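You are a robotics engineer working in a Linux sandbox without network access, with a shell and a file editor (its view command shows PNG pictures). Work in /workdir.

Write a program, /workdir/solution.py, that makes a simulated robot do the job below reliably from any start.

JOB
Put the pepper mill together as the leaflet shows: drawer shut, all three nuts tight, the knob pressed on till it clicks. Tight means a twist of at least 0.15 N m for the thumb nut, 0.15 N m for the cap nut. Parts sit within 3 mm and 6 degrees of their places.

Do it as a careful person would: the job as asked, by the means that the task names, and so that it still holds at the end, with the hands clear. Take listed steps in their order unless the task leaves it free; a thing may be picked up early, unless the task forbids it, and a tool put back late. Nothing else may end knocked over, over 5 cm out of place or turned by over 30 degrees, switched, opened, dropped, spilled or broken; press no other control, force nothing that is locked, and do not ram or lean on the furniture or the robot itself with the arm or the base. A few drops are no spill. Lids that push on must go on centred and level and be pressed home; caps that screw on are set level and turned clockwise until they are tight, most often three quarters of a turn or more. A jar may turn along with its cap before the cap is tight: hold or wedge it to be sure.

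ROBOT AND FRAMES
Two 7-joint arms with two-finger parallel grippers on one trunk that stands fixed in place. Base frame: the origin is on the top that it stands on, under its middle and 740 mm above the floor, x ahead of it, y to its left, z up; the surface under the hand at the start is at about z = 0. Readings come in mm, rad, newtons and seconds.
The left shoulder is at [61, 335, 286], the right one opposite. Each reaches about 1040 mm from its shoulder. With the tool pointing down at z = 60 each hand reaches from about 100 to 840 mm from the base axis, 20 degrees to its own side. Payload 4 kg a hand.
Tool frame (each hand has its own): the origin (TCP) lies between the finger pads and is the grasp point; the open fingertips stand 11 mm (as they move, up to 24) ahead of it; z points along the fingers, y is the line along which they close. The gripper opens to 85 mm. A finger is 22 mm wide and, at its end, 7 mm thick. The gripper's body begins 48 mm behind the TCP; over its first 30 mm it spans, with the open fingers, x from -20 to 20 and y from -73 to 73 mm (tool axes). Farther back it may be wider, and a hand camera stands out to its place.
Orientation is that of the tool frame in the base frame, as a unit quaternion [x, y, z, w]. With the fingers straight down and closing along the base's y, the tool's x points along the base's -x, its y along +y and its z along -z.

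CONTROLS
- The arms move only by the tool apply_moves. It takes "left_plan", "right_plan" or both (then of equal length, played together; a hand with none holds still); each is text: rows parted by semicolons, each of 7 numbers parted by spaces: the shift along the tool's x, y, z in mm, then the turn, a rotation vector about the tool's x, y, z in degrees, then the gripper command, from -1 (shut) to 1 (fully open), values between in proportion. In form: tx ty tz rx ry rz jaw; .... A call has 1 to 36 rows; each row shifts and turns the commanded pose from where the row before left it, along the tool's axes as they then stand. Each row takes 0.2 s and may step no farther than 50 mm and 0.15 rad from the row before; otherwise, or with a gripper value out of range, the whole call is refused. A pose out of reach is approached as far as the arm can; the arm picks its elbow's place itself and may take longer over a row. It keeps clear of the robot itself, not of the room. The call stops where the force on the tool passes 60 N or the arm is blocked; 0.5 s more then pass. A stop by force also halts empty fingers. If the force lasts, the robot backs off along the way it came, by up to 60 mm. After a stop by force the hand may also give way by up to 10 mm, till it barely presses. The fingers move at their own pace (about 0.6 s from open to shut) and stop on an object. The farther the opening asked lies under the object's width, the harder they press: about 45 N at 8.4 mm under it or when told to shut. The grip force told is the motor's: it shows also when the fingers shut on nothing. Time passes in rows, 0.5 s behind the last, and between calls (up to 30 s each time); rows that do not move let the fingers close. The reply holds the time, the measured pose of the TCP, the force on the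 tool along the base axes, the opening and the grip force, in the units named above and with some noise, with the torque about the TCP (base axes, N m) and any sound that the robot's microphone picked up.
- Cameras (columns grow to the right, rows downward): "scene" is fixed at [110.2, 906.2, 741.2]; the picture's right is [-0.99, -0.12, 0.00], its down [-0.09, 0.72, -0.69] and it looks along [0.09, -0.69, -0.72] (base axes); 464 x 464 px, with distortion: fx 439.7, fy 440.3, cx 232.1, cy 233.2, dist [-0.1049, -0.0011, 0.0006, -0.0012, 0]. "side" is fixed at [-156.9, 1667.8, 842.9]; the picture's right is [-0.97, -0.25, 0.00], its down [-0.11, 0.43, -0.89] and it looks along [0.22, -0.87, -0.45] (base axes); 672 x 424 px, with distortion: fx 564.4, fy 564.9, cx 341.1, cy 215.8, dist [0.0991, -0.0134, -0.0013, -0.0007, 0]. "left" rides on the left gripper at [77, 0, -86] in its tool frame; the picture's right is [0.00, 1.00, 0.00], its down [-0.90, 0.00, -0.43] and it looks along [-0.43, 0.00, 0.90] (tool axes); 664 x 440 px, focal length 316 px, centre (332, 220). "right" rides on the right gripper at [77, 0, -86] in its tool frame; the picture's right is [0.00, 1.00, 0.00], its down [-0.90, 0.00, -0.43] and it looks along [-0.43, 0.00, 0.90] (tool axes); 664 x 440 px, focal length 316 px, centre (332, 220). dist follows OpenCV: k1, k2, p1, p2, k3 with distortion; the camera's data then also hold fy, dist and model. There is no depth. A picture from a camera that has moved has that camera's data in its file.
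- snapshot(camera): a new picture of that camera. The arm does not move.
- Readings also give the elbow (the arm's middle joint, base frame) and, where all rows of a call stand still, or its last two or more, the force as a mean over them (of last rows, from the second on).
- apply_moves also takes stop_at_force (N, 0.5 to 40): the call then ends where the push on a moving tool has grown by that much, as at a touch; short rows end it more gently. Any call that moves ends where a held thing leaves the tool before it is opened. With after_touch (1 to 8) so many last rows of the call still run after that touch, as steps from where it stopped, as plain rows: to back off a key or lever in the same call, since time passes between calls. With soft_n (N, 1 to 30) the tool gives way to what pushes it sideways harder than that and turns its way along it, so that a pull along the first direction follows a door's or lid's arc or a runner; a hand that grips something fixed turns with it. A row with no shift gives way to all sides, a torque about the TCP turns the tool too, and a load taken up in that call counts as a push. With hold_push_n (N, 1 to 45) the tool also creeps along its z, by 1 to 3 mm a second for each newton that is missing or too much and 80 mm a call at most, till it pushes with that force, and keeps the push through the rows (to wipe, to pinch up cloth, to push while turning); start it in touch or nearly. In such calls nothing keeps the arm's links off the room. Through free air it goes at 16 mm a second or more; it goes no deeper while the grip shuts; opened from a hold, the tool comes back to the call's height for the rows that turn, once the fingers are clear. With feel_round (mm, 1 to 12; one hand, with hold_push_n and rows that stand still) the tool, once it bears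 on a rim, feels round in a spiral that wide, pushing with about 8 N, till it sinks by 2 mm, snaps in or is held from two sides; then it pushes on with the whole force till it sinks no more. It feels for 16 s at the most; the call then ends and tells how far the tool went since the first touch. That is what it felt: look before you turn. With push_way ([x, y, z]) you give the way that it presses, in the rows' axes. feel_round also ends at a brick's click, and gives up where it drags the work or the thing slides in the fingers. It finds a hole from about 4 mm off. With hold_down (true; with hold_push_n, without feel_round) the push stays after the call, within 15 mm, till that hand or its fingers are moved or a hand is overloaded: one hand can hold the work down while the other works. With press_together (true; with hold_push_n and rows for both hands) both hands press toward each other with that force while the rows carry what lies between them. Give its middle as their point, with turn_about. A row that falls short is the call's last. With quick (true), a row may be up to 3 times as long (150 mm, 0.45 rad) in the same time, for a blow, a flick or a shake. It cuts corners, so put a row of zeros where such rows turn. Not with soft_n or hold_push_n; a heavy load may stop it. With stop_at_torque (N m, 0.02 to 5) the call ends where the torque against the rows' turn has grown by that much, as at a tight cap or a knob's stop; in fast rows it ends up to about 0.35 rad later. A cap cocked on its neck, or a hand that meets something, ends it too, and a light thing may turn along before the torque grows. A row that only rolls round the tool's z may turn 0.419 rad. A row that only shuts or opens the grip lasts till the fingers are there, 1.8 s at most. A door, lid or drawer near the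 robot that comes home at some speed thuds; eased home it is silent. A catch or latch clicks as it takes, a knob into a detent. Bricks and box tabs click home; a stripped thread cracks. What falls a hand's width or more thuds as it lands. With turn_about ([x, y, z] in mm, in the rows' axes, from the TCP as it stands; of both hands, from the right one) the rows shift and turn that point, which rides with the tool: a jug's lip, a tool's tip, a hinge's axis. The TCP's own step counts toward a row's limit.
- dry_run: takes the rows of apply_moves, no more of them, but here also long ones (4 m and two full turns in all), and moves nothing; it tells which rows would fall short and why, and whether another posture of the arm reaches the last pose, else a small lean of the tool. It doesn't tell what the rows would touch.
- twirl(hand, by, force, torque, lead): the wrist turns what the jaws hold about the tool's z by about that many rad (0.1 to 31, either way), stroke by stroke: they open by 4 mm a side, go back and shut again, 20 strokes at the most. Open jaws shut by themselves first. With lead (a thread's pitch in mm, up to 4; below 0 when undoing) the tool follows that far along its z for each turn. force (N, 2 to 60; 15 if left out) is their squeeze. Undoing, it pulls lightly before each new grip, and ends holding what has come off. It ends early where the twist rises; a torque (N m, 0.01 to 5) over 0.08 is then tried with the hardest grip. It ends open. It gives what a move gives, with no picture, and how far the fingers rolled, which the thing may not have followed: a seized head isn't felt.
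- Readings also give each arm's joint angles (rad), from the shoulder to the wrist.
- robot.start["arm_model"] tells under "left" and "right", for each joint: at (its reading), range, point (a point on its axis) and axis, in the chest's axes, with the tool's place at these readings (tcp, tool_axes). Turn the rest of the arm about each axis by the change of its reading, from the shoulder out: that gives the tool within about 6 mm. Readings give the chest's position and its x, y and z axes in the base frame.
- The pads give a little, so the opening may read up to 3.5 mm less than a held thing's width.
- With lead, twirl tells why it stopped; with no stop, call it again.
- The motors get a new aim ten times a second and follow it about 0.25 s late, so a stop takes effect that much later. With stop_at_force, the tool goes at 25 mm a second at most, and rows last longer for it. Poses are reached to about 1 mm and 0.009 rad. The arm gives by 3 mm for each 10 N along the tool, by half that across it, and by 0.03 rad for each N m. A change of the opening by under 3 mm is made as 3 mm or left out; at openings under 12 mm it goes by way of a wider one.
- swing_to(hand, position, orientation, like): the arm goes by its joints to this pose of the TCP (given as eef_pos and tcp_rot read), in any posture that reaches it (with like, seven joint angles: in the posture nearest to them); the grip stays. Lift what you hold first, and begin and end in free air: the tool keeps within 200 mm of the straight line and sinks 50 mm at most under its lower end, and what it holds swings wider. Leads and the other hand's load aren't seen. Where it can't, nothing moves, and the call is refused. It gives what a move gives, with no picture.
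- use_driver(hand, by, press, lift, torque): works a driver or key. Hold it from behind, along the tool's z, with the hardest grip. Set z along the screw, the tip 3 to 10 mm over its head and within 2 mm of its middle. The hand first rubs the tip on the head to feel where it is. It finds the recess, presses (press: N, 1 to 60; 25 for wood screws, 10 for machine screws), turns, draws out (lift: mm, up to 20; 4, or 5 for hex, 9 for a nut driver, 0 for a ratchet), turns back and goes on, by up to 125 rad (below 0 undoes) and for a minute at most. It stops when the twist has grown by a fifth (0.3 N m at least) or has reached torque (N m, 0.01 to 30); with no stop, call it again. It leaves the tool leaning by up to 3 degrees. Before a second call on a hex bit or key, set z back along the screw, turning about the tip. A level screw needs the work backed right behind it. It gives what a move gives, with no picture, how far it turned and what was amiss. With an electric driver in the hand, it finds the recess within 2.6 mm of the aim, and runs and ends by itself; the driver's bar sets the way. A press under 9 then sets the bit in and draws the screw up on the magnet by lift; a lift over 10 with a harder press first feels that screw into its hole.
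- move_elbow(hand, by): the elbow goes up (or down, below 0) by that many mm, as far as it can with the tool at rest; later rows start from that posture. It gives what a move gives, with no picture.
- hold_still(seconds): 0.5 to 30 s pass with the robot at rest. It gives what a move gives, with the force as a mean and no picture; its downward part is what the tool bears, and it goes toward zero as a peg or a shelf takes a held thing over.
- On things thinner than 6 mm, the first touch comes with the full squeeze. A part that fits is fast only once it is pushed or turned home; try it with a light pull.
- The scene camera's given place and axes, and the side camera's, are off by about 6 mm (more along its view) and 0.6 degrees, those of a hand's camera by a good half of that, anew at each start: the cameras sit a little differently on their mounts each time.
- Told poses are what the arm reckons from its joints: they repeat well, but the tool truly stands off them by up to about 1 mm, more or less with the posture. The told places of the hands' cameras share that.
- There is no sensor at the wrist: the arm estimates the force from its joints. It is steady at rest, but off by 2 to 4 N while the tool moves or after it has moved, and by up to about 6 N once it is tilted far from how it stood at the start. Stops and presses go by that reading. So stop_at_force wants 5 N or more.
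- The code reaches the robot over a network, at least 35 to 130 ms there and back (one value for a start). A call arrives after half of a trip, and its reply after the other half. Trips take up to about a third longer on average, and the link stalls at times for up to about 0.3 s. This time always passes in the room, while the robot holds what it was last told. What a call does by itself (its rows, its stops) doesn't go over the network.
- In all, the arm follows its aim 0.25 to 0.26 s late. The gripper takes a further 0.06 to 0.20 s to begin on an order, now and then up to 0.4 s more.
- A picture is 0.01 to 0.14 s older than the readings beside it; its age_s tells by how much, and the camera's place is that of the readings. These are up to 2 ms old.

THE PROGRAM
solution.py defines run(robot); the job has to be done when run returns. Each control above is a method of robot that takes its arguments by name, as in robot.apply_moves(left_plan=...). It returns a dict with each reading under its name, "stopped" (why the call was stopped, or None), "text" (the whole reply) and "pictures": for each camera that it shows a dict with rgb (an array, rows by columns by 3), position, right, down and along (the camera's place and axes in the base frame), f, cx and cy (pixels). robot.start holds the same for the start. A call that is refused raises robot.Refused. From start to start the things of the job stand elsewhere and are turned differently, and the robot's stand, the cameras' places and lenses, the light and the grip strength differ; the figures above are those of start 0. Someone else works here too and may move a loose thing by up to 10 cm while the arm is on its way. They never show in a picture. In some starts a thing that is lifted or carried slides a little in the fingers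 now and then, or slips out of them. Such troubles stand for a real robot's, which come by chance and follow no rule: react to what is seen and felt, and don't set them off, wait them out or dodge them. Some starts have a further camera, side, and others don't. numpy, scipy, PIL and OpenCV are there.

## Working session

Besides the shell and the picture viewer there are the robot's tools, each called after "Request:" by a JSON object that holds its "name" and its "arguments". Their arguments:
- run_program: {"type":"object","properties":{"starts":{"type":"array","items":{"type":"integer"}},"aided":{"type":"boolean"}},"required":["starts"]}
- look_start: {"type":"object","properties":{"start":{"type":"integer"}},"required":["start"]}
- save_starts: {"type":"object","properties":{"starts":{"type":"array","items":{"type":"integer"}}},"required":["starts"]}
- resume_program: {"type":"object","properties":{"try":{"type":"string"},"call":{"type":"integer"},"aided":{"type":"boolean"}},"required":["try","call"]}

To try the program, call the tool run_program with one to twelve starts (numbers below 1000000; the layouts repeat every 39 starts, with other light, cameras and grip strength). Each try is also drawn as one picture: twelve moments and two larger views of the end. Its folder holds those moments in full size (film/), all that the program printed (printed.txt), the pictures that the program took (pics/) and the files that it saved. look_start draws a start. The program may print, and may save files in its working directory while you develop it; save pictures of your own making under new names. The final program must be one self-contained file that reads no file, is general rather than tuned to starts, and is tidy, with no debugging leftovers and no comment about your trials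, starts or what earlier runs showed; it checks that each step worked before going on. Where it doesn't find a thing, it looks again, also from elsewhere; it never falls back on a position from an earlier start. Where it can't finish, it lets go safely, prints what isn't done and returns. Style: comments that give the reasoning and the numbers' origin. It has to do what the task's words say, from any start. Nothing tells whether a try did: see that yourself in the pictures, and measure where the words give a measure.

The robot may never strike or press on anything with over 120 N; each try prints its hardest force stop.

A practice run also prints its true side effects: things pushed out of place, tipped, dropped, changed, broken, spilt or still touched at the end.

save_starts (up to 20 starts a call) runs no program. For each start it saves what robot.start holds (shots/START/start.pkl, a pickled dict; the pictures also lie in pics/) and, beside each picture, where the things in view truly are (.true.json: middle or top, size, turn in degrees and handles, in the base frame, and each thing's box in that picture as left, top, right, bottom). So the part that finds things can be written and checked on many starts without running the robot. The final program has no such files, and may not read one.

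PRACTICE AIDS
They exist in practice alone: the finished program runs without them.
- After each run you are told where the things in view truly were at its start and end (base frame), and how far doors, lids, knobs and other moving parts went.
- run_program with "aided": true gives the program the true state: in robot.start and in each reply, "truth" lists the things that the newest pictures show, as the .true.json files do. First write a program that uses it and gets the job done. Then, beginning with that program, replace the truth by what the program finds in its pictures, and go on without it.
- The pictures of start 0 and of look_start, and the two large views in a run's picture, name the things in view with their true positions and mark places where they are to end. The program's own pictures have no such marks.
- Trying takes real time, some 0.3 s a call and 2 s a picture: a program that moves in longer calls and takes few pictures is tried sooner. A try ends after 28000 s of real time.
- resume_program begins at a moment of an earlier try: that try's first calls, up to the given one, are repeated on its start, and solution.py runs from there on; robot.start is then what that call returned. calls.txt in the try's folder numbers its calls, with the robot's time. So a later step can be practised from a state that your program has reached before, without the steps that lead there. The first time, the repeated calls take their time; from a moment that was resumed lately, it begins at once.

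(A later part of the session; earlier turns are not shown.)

View /workdir/pics/show.png

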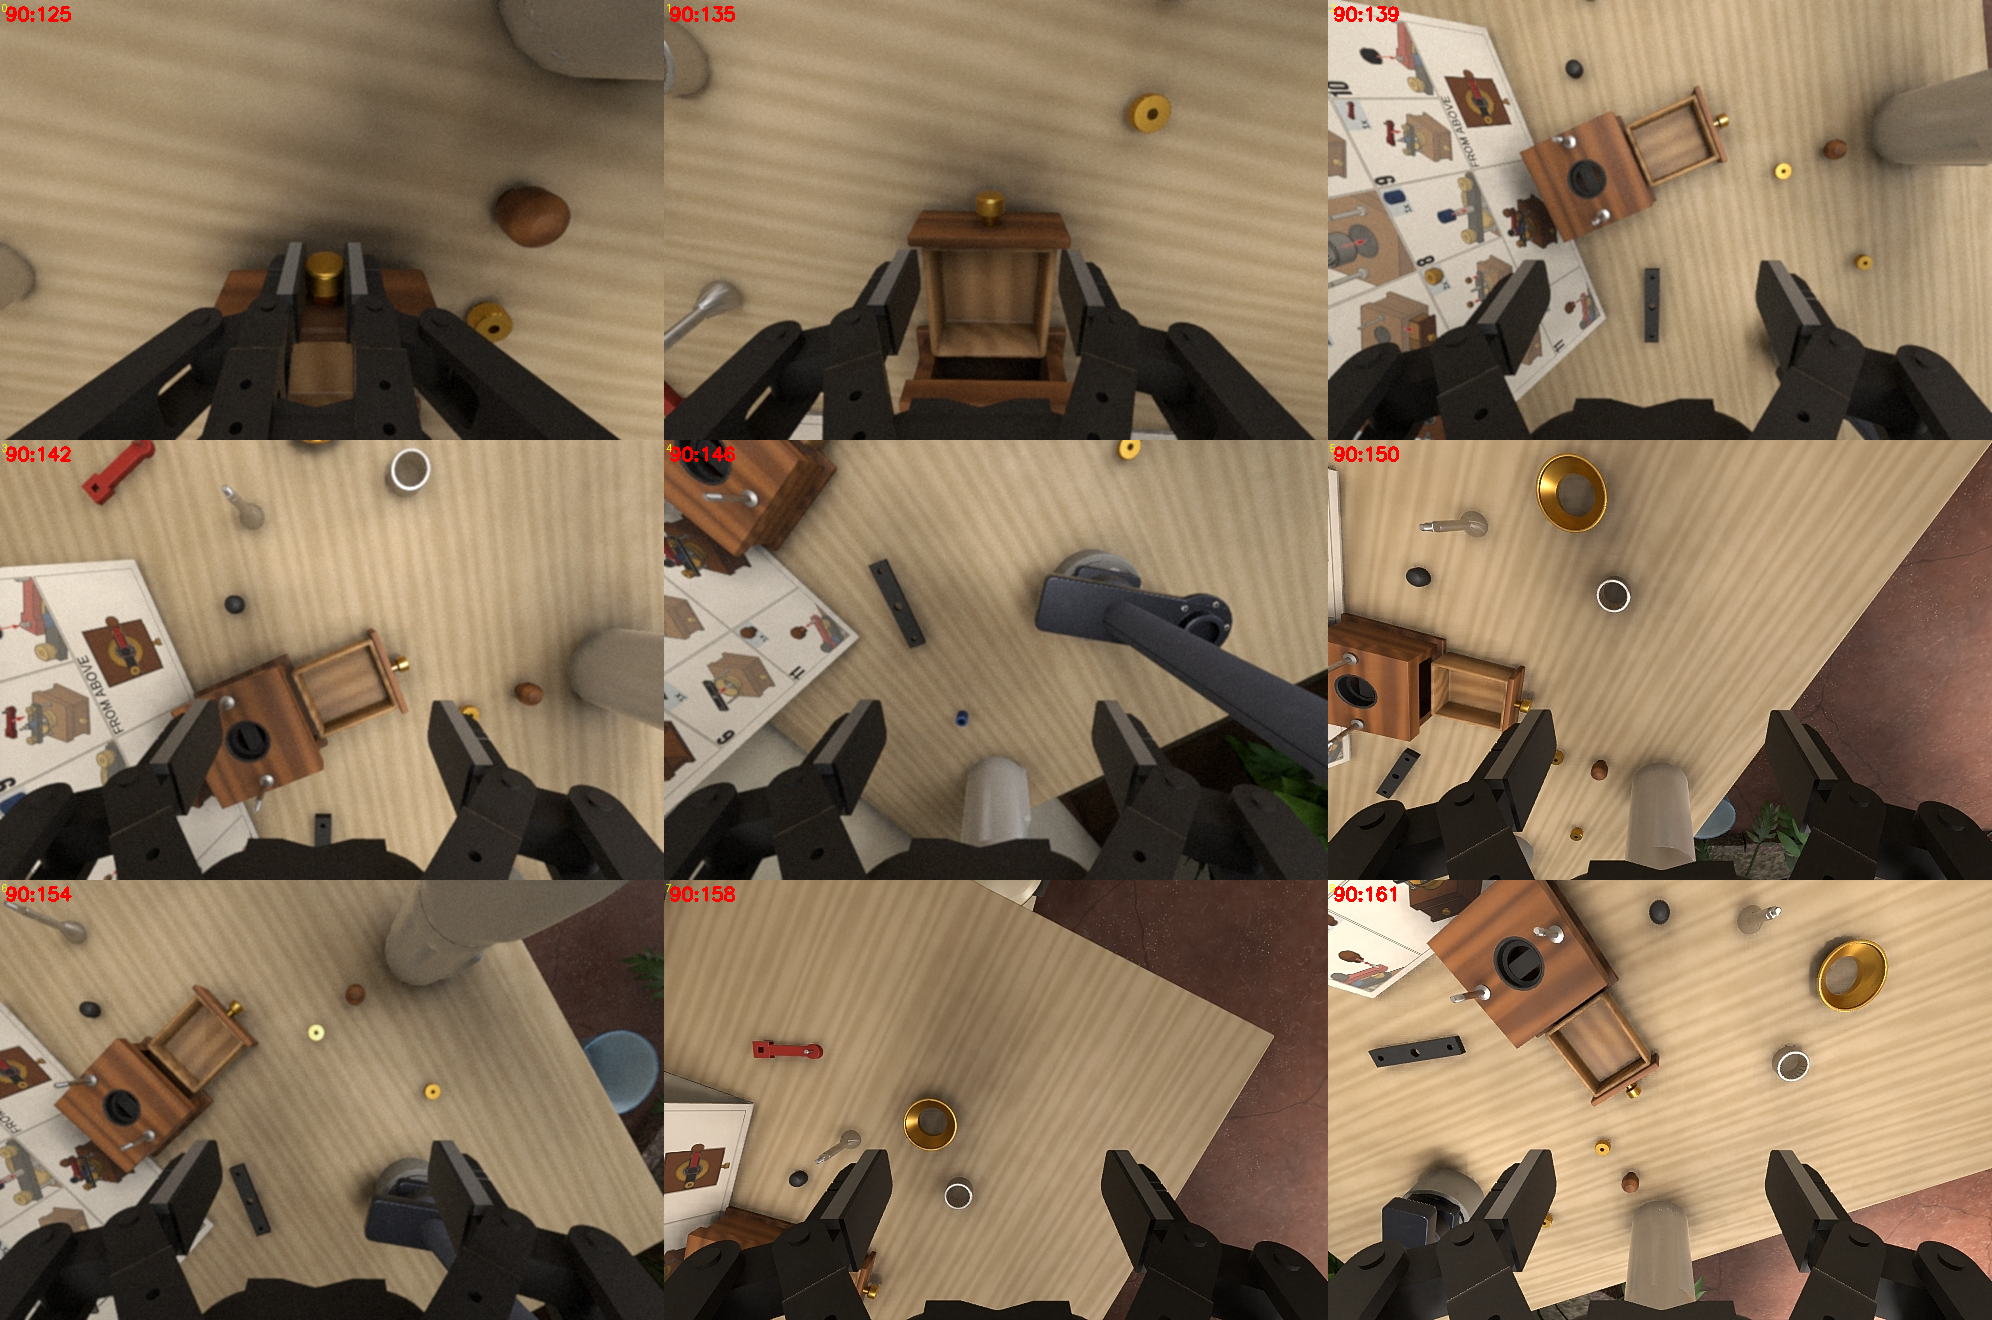

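```bash
cd /workdir && wc src/*.py && cat src/00_head.py src/10_shape.py src/15_parts.py
```

```text
    91    314   2414 src/00_head.py
   140    978   7148 src/10_shape.py
   134   1204   8292 src/15_parts.py
   172   1193   8581 src/20_view.py
   141   1097   7813 src/30_arm.py
   323   1851  15754 src/40_hand.py
   230   1854  13475 src/50_spot.py
   322   2441  17455 src/60_find.py
   229   1652  12373 src/70_handle.py
   463   2827  22169 src/80_steps.py
    44    167   1553 src/90_run.py
  2289  15578 117027 total
"""Puts the pepper mill together in the leaflet's order, seeing with the two hands' cameras.

The parts are found by colour and outline, then measured by fitting their edges in close pictures.
Each is lowered on the mill by touch and looked at again once it is let go. A step that misses is
tried afresh from where things then stand. The steps begin at build(), near the end of the file.
"""

import copy
import heapq
import itertools
from collections import namedtuple
from contextlib import contextmanager, suppress

import cv2
import numpy as np
from scipy import ndimage
from scipy.spatial.distance import cdist
from scipy.spatial.transform import Rotation

HANDS = ("left", "right")
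X, Y, Z = np.eye(3)


# ----------------------------------------------------------------------------
# Poses: 4 x 4 matrices, in mm and (where given as numbers) degrees
# ----------------------------------------------------------------------------

def pose(place=(0, 0, 0), axes=np.eye(3)):
    T = np.eye(4)
    T[:3, :3], T[:3, 3] = axes, place
    return T


def shift(x=0.0, y=0.0, z=0.0):
    return pose((x, y, z))


def turn(axis, degrees):
    return pose(axes=Rotation.from_rotvec(np.radians(degrees) * np.asarray(axis)).as_matrix())


def nudge(step):
    """The pose of a small step: three mm and a rotation vector in rad."""
    return pose(step[:3], Rotation.from_rotvec(step[3:]).as_matrix())


def step_of(T):
    return np.r_[T[:3, 3], Rotation.from_matrix(T[:3, :3]).as_rotvec()]


def inv(T):
    return pose(-T[:3, :3].T @ T[:3, 3], T[:3, :3].T)


def carry(T, points):
    return np.asarray(points, float) @ T[:3, :3].T + T[:3, 3]


def norm(v):
    return np.sqrt(np.square(v).sum(-1))


def unit(v):
    v = np.asarray(v, float)
    return v / np.maximum(norm(v), 1e-9)[..., None]


def heading(v):
    return np.degrees(np.arctan2(v[1], v[0]))


def wrap(degrees, period=360.0):
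    return (degrees + period / 2) % period - period / 2


def lean(T):
    """Degrees between a pose's z and straight up."""
    return np.degrees(np.arccos(np.clip(T[2, 2], -1, 1)))


def standing(x, y, yaw=0.0, z=0.0):
    return shift(x, y, z) @ turn(Z, yaw)


def yaw_of(T):
    return heading(T[:3, 0])


def tool_down(place, yaw, tilt=0.0):
    """Fingers down, the camera's side of the hand toward the heading yaw; a tilt swings them that way."""
    return pose(place) @ turn(Z, yaw) @ turn(X, 180) @ turn(Y, tilt)


# ----------------------------------------------------------------------------
# Shapes: what the pictures are compared with
# ----------------------------------------------------------------------------

class Piece:
    """A profile of (r, z) corners swept round a rectangle of half sizes a, b.

    With a = b = 0 that is a turned part, with a thin profile a box. The
    profile runs outward along the bottom, up the outside and back in.
    """
    CELL = 0.1  # mm: the raster of the profile, for the inside test

    def __init__(self, profile, a=0.0, b=0.0, at=np.eye(4), hole=False):
        self.profile, self.half = np.array(profile, float), np.array([a, b])
        self.at, self.back, self.hole = at, inv(at), hole
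        self.low = np.array([0.0, self.profile[:, 1].min() - self.CELL])
        cells = np.round((self.profile - self.low) / self.CELL).astype(np.int32)
        self.raster = np.zeros(cells.max(0)[::-1] + 2, np.uint8)
        cv2.fillPoly(self.raster, [cells], 1)

    def inside(self, points):
        p = carry(self.back, points)
        r = norm(np.maximum(np.abs(p[..., :2]) - self.half, 0))
        rows, cols = self.raster.shape
        row = np.clip((p[..., 2] - self.low[1]) / self.CELL + 0.5, 0, rows - 1).astype(int)
        return self.raster[row, np.minimum(r / self.CELL + 0.5, cols - 1).astype(int)] > 0

    def outline(self, count):
        """Points of the rectangle, the outward way at each, and that of the facet after it."""
        if self.half.any():
            per = 2 if self.profile[:, 0].max() < 0.1 else 5
            angles = np.concatenate([np.linspace(k, k + 1, per) for k in range(4)]) * np.pi / 2
            base = np.repeat([[1, 1], [-1, 1], [-1, -1], [1, -1]], per, 0) * self.half
        else:
            angles = np.arange(count) * 2 * np.pi / count
            base = np.zeros((count, 2))
        between = (angles + np.r_[angles[1:], 2 * np.pi]) / 2
        ways = [np.c_[np.cos(a), np.sin(a), 0 * a] for a in (angles, between)]
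        return np.c_[base, 0 * angles], ways[0], ways[1]

    def corners(self, count=12):
        base, out, _ = self.outline(count)
        return carry(self.at, [base + r * out + z * Z for r, z in self.profile])

    def edges(self, spacing):
        """Samples of all facet edges: point, direction and the normals on both sides."""
        count = 4 * int(np.clip(self.profile[:, 0].max() * np.pi / 2 / spacing, 6, 16))
        base, out, facet = self.outline(count)
        rings = [base + r * out + z * Z for r, z in self.profile]
        run = unit(np.roll(self.profile, -1, 0) - self.profile)
        normals = [dz * facet - dr * Z for dr, dz in run]
        lines = []
        for i, (r, _) in enumerate(self.profile):
            ring, above = rings[i], rings[(i + 1) % len(rings)]
            if r > 0:
                lines += zip(ring, np.roll(ring, -1, 0), normals[i - 1], normals[i])
            if abs(run[i, 1]) > 0.01 and max(r, self.profile[(i + 1) % len(rings), 0]) > 0:
                every = 2 if len(ring) == 8 else 1  # a box's corner is one sharp edge
                lines += list(zip(ring, above, np.roll(normals[i], every, 0), normals[i]))[every - 1::every]
        samples, owed = [], 0.0
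        for p, q, n1, n2 in lines:
            owed += norm(q - p) / spacing
            n = max(round(owed), 0)
            owed -= n
            samples += [(p + (q - p) * (k + 0.5) / n, unit(q - p), n1, n2) for k in range(n)]
        samples = np.array(samples) @ self.at[:3, :3].T
        samples[:, 0] += self.at[:3, 3]
        return samples


def box(x0, x1, y0, y1, z0, z1, r=0.0, hole=False):
    """A box, its edges rounded by r."""
    if r:
        arc = [(r * np.sin(a) + 0.01, r - r * np.cos(a)) for a in np.radians([0, 30, 60, 90])]
    else:
        arc = [(0.01, 0)]
    profile = [(0, z0)] + [(d, z0 + h) for d, h in arc] + [(d, z1 - h) for d, h in arc[::-1]] + [(0, z1)]
    return Piece(profile, (x1 - x0) / 2 - r, (y1 - y0) / 2 - r, shift((x0 + x1) / 2, (y0 + y1) / 2), hole)


def rod(r, z0, z1, x=0.0, hole=False):
    return Piece([(0, z0), (r, z0), (r, z1), (0, z1)], at=shift(x), hole=hole)


class Shape:
    """Pieces joined, with holes taken out; z = 0 is where it stands."""

    def __init__(self, pieces, spacing=1.5):
        self.solids = [p for p in pieces if not p.hole]
        self.holes = [p for p in pieces if p.hole]
        # Neighbouring rings of corners span convex slabs, which together give its silhouette.
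        self.slabs = [np.r_[a, b] for rings in (p.corners() for p in self.solids) for a, b in zip(rings, rings[1:])
                      if norm((a - b).mean(0)) > 0.5]
        self.hull = np.concatenate([p.corners().reshape(-1, 3) for p in self.solids])
        self.low, self.high = self.hull.min(0), self.hull.max(0)
        self.middle = (self.low + self.high) / 2
        cells = self.low + (self.high - self.low) * (np.indices((24, 24, 24)).reshape(3, -1).T + 0.5) / 24
        self.bulk = cells[self.inside(cells)].mean(0)
        self.radius = norm(self.hull - self.bulk).max()
        kept = []
        for piece in pieces:
            samples = piece.edges(spacing)
            within = samples[:, 0] - 0.25 * (samples[:, 2] + samples[:, 3])
            covered = np.zeros(len(samples), bool)
            for other in self.solids if piece.hole else pieces:
                if other is not piece:
                    covered |= other.inside(within)
            samples = samples[covered == piece.hole]
            sharp = (samples[:, 2] * samples[:, 3]).sum(1) < 0.6
            kept.append((samples, sharp, np.full(len(samples), piece.hole)))
        self.samples, self.sharp, self.of_hole = (np.concatenate(c) for c in zip(*kept))
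        points = self.samples[:, 0]
        self.sparse = points[np.unique(np.round(points / 14), axis=0, return_index=True)[1]]

    def inside(self, points):
        found = np.any([p.inside(points) for p in self.solids], 0)
        for hole in self.holes:
            found &= ~hole.inside(points)
        return found

    def hides(self, points, eye):
        """Whether the shape stands between each point and the eye (all in its own frame)."""
        way = unit(eye - points) + 1e-9
        t0, t1 = (self.low - points) / way, (self.high - points) / way
        near = np.maximum(np.minimum(t0, t1).max(1), 1.0)
        far = np.minimum(np.maximum(t0, t1).min(1), norm(eye - points))
        hidden = far > near
        t = near[hidden, None] + (far - near)[hidden, None] * np.linspace(0.01, 0.99, 24) ** 1.5
        hidden[hidden] = self.inside(points[hidden, None] + t[..., None] * way[hidden, None]).any(1)
        return hidden

    def seen_edges(self, eye):
        """Points and directions of the outline and the sharp edges that show from the eye."""
        point, along, n1, n2 = self.samples.transpose(1, 0, 2)
        front1, front2 = ((eye - point) * n1).sum(1) > 0, ((eye - point) * n2).sum(1) > 0
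        shown = np.where(self.of_hole, self.sharp, (front1 != front2) | (self.sharp & front1))
        shown[shown] = ~self.hides((point + 0.15 * (n1 + n2))[shown], eye)
        return point[shown], along[shown]


# ----------------------------------------------------------------------------
# The mill: its parts as measured in close pictures, their places as the leaflet shows them
# ----------------------------------------------------------------------------

POST_X, POST_TOP = 46.0, 121.0   # the two threaded posts, in the case's frame
SHAFT_FOOT, SHAFT_TOP = 56.0, 147.0
SQUARE_FOOT, SQUARE_TOP = 127.0, 136.0  # the shaft's 7 mm square, which takes the crank
CRANK_REACH = 68.0               # from the square hole to the knob's pin
RUN_DOWN = 6.0                   # a nut rests this high on its thread's first turn; the pitch is 1 mm


def case_shape():
    posts = [Piece([(0, 70), (6.9, 70), (6.9, 73.2), (2.9, 73.2), (2.9, 119.5), (1.8, POST_TOP), (0, POST_TOP)],
                   at=shift(x)) for x in (-POST_X, POST_X)]
    seat = Piece([(0, 51.7), (15.9, 51.7), (15.9, 57.8), (20.9, 57.8), (20.9, 70), (0, 70)], hole=True)
    return Shape([box(-62, 62, -62, 62, 0, 10, 2), box(-55, -43, -55, 55, 10, 52), box(43, 55, -55, 55, 10, 52),
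                  box(-44, 44, 43, 55, 10, 52), box(-59, 59, -59, 59, 52, 70),
                  seat, rod(23.7, 69.6, 70, hole=True)] + posts, 2.5)


def drawer_shape():
    wall = [(0, 0), (3.4, 0), (4.8, 0.6), (5.4, 2), (5.4, 33.2), (5.1, 34.2), (4.4, 34.9), (3.4, 35.2), (2, 35.2),
            (1, 34.9), (0.3, 34.2), (0.11, 33.2), (0.11, 4), (0, 4)]
    knob = [(0, 42), (4.2, 42), (4.2, 51), (8.6, 51), (8.6, 60.5), (7.1, 62), (0, 62)]
    return Shape([Piece(wall, 36.6, 42.7, shift(0, 13.9)), box(-49, 49, -42, -34.2, 0, 39.6, 2),
                  Piece(knob, at=shift(z=21) @ turn(X, 90))], 2.5)


def shaft_shape():
    """The square is drawn round: it is too small and shiny to be seen, and is felt for instead."""
    return turned((0, 0), (12.5, 0), (13.5, 1), (13.5, 6), (6, 22.5), (5, 25), (5, 71), (4, 71), (4, 80),
                  (2.9, 80), (2.9, 90), (2, 91), (0, 91))


def bridge_shape():
    return Shape([box(-57, 57, -11, 11, 0, 10), rod(5.65, 0, 10, hole=True),
                  rod(3.7, 0, 10, POST_X, hole=True), rod(3.7, 0, 10, -POST_X, hole=True)])


def crank_shape():
    pin = Piece([(0, 9), (2.9, 9), (2.9, 23.2), (2.3, 24), (0, 24)], at=shift(CRANK_REACH))
    return Shape([box(-11, 11, -11, 11, 0, 9), box(10, CRANK_REACH, -6.8, 6.8, 0, 8.9), rod(9.9, 0, 9, CRANK_REACH),
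                  pin, box(-3.9, 3.9, -3.9, 3.9, 0, 9, hole=True)], 1.2)


def turned(*profile):
    return Shape([Piece(profile)], 1.2 if max(profile)[0] < 15 else 1.8)


# A place for the fingers: the middle of where they touch, the width there, and the line along which
# they close (None: any line across a turned part).
Hold = namedtuple("Hold", "point width across", defaults=[None])

# A way to lie on the table after a fall: tipped about an own axis by so many degrees. Turned back
# by the second angle and let go, the part comes to stand, or at least to lie on its side.
Rest = namedtuple("Rest", "axis tipped back")
UPRIGHT, ON_SIDE, ON_HEAD = Rest(Y, 0, 0), Rest(Y, 90, 90), Rest(Y, 180, 90)


class Part:
    """One loose part: what it is like, where it belongs and where it was last seen."""

    def __init__(self, name, shape, colour, symmetry, goal, holds, tips, ledges=(), rests=()):
        self.name, self.shape, self.rests = name, shape, [UPRIGHT, *rests]
        self.colour, self.fill = colour  # the colour's name, and the share of its outline that shows in it
        self.symmetry = symmetry  # degrees after which it looks the same again; 0 if it is round
        self.goal = goal          # its final pose in the case's frame
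        self.holds = holds        # it is fitted by the first, from above
        self.tips = tips          # the fingertips then end at this height on it, clear of what lies under it
        self.ledges = ledges      # heights of its foot at which it may catch on its way down
        self.pose = None          # where it was last seen
        self.found = False        # whether it is taken to be there still
        self.seen_from = np.inf   # mm from which that was; a nearer picture tells it better
        self.unsure = name == "case"  # how it lies, or which way it faces, is yet to be settled by close looks
        self.absences = []        # places at which a close look hasn't shown it
        self.margin = 0.5         # mm that a hand taking it keeps from other things; more once it has met one
        self.wound = 0.0          # rad by which a nut has been turned down
        self.seat = None          # once it is on the mill, its pose in the case's frame
        self.done = False         # home, and for a nut tight

    def note_absent(self):
        self.found = False
        self.absences.append(self.pose[:3, 3])

    def rest_in(self, T):
        """The way of lying that is nearest to a pose."""
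        if self.symmetry == 360:
            return min(self.rests, key=lambda rest: lean(T @ turn(rest.axis, -rest.tipped)))
        return min(self.rests, key=lambda rest: abs(lean(T) - rest.tipped))


def mill_parts():
    """The parts by name, in the leaflet's order."""
    ring = turned((14.3, 0), (19.5, 0), (19.9, 1), (19.9, 19), (19.4, 22), (16.7, 22), (14.3, 8.8))
    hopper = turned((20.7, 0), (24.5, 0), (24.5, 11), (34, 27.6), (35.3, 28), (35.7, 28.8), (35.5, 29.4),
                    (35.1, 29.8), (34.5, 30), (33.7, 29.6), (33.3, 28.8), (20.7, 11.6))
    thumb = turned((3.1, 0), (7.5, 0), (7.5, 3), (10.85, 4.3), (10.85, 13), (9.95, 14), (3.1, 14))
    spacer = turned((5.2, 0), (8.9, 0), (8.9, 17), (5.2, 17))
    cap = turned((3.3, 0), (8.1, 0), (10.8, 2.8), (10.8, 12.5), (8.4, 17), (4, 18.7), (0, 19), (0, 13), (3.3, 13))
    knob = turned((4.3, 0), (7.8, 0), (7.8, 4.4), (12.85, 11.7), (12.85, 22.9), (10.1, 26.5), (4.8, 30), (0, 30),
                  (0, 16), (4.3, 16))
    on_shaft = (SHAFT_TOP, SQUARE_TOP, SQUARE_FOOT)
    parts = [
        # The case is held with one finger in the burr's seat and one outside its top, or by a post.
        Part("case", case_shape(), ("warm", 0.7), 360, np.eye(4),
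             [Hold((0, y, 65), 41.8, Y) for y in (38.1, -38.1)] + [Hold((x, 0, 88), 6, X) for x in (46, -46)], 60),
        Part("drawer", drawer_shape(), ("warm", 0.92), 360, shift(0, -20.8, 10),
             [Hold((0, -57.5, 21), 17.2, X)] + [Hold((x, 5, 22), 5.4, X) for x in (39.3, -39.3)]
             + [Hold((x, 10, 17.6), 35.2, Z) for x in (36, -36)] + [Hold((0, -57.5, 21), 17.2, Z)],
             14, [], [Rest(Y, 85, 85), Rest(-Y, 85, 85)]),
        Part("ring burr", ring, ("steel", 0.45), 0, shift(z=58), [Hold((0, 0, 11), 40)], 12, [70],
             [ON_SIDE, ON_HEAD]),
        Part("shaft", shaft_shape(), ("steel", 0.65), 0, shift(z=SHAFT_FOOT), [Hold((0, 0, 48), 10)], 54, [80, 66],
             [Rest(Y, 97, 97)]),
        Part("hopper", hopper, ("brass", 0.6), 0, shift(z=70), [Hold((0, 0, 28.5), 72), Hold((0, 0, 4), 49)], 21,
             [80], [Rest(Y, 66, 66), Rest(Y, 180, 114)]),
        Part("bridge", bridge_shape(), ("black", 0.95), 180, shift(z=100),
             [Hold((x, 0, 6), 22, Y) for x in (0, 45, -45)] + [Hold((20, 0, 5), 10, Z)],
             2, [*on_shaft, POST_TOP], [Rest(X, 90, 45)]),
        *(Part(f"thumb nut {k}", thumb, ("brass", 0.9), 0, shift(x, 0, 110), [Hold((0, 0, 9), 21.8)], 4.5,
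               [POST_TOP], [Rest(Y, 53, 53), ON_SIDE, ON_HEAD]) for k, x in ((1, POST_X), (2, -POST_X))),
        Part("spacer", spacer, ("blue", 0.6), 0, shift(z=110), [Hold((0, 0, 8.5), 17.8)], 3, on_shaft, [ON_SIDE]),
        Part("crank", crank_shape(), ("red", 0.9), 360, shift(z=SQUARE_FOOT),
             [Hold((0, 0, 5), 22, Y), Hold((35, 0, 5), 14, Y), Hold((35, 0, 4.5), 9, Z), Hold((CRANK_REACH, 0, 17), 6)],
             1.8, on_shaft[:2],
             [Rest(axis, tipped, tipped - 45) for axis in (X, -X) for tipped in (90, 117)] + [Rest(Y, 169, 98)]),
        Part("cap nut", cap, ("black", 0.95), 0, shift(z=138), [Hold((0, 0, 8), 21.8)], 4, [SHAFT_TOP],
             [Rest(Y, 46, 46), ON_SIDE, Rest(Y, 118, 28), Rest(Y, 162, 72), ON_HEAD]),
        Part("knob", knob, ("wood", 0.9), 0, shift(CRANK_REACH, 0, SQUARE_TOP), [Hold((0, 0, 17), 26)], 9, [151],
             [Rest(Y, 66, 66), ON_SIDE, Rest(Y, 135, 45), ON_HEAD]),
    ]
    return {part.name: part for part in parts}
```

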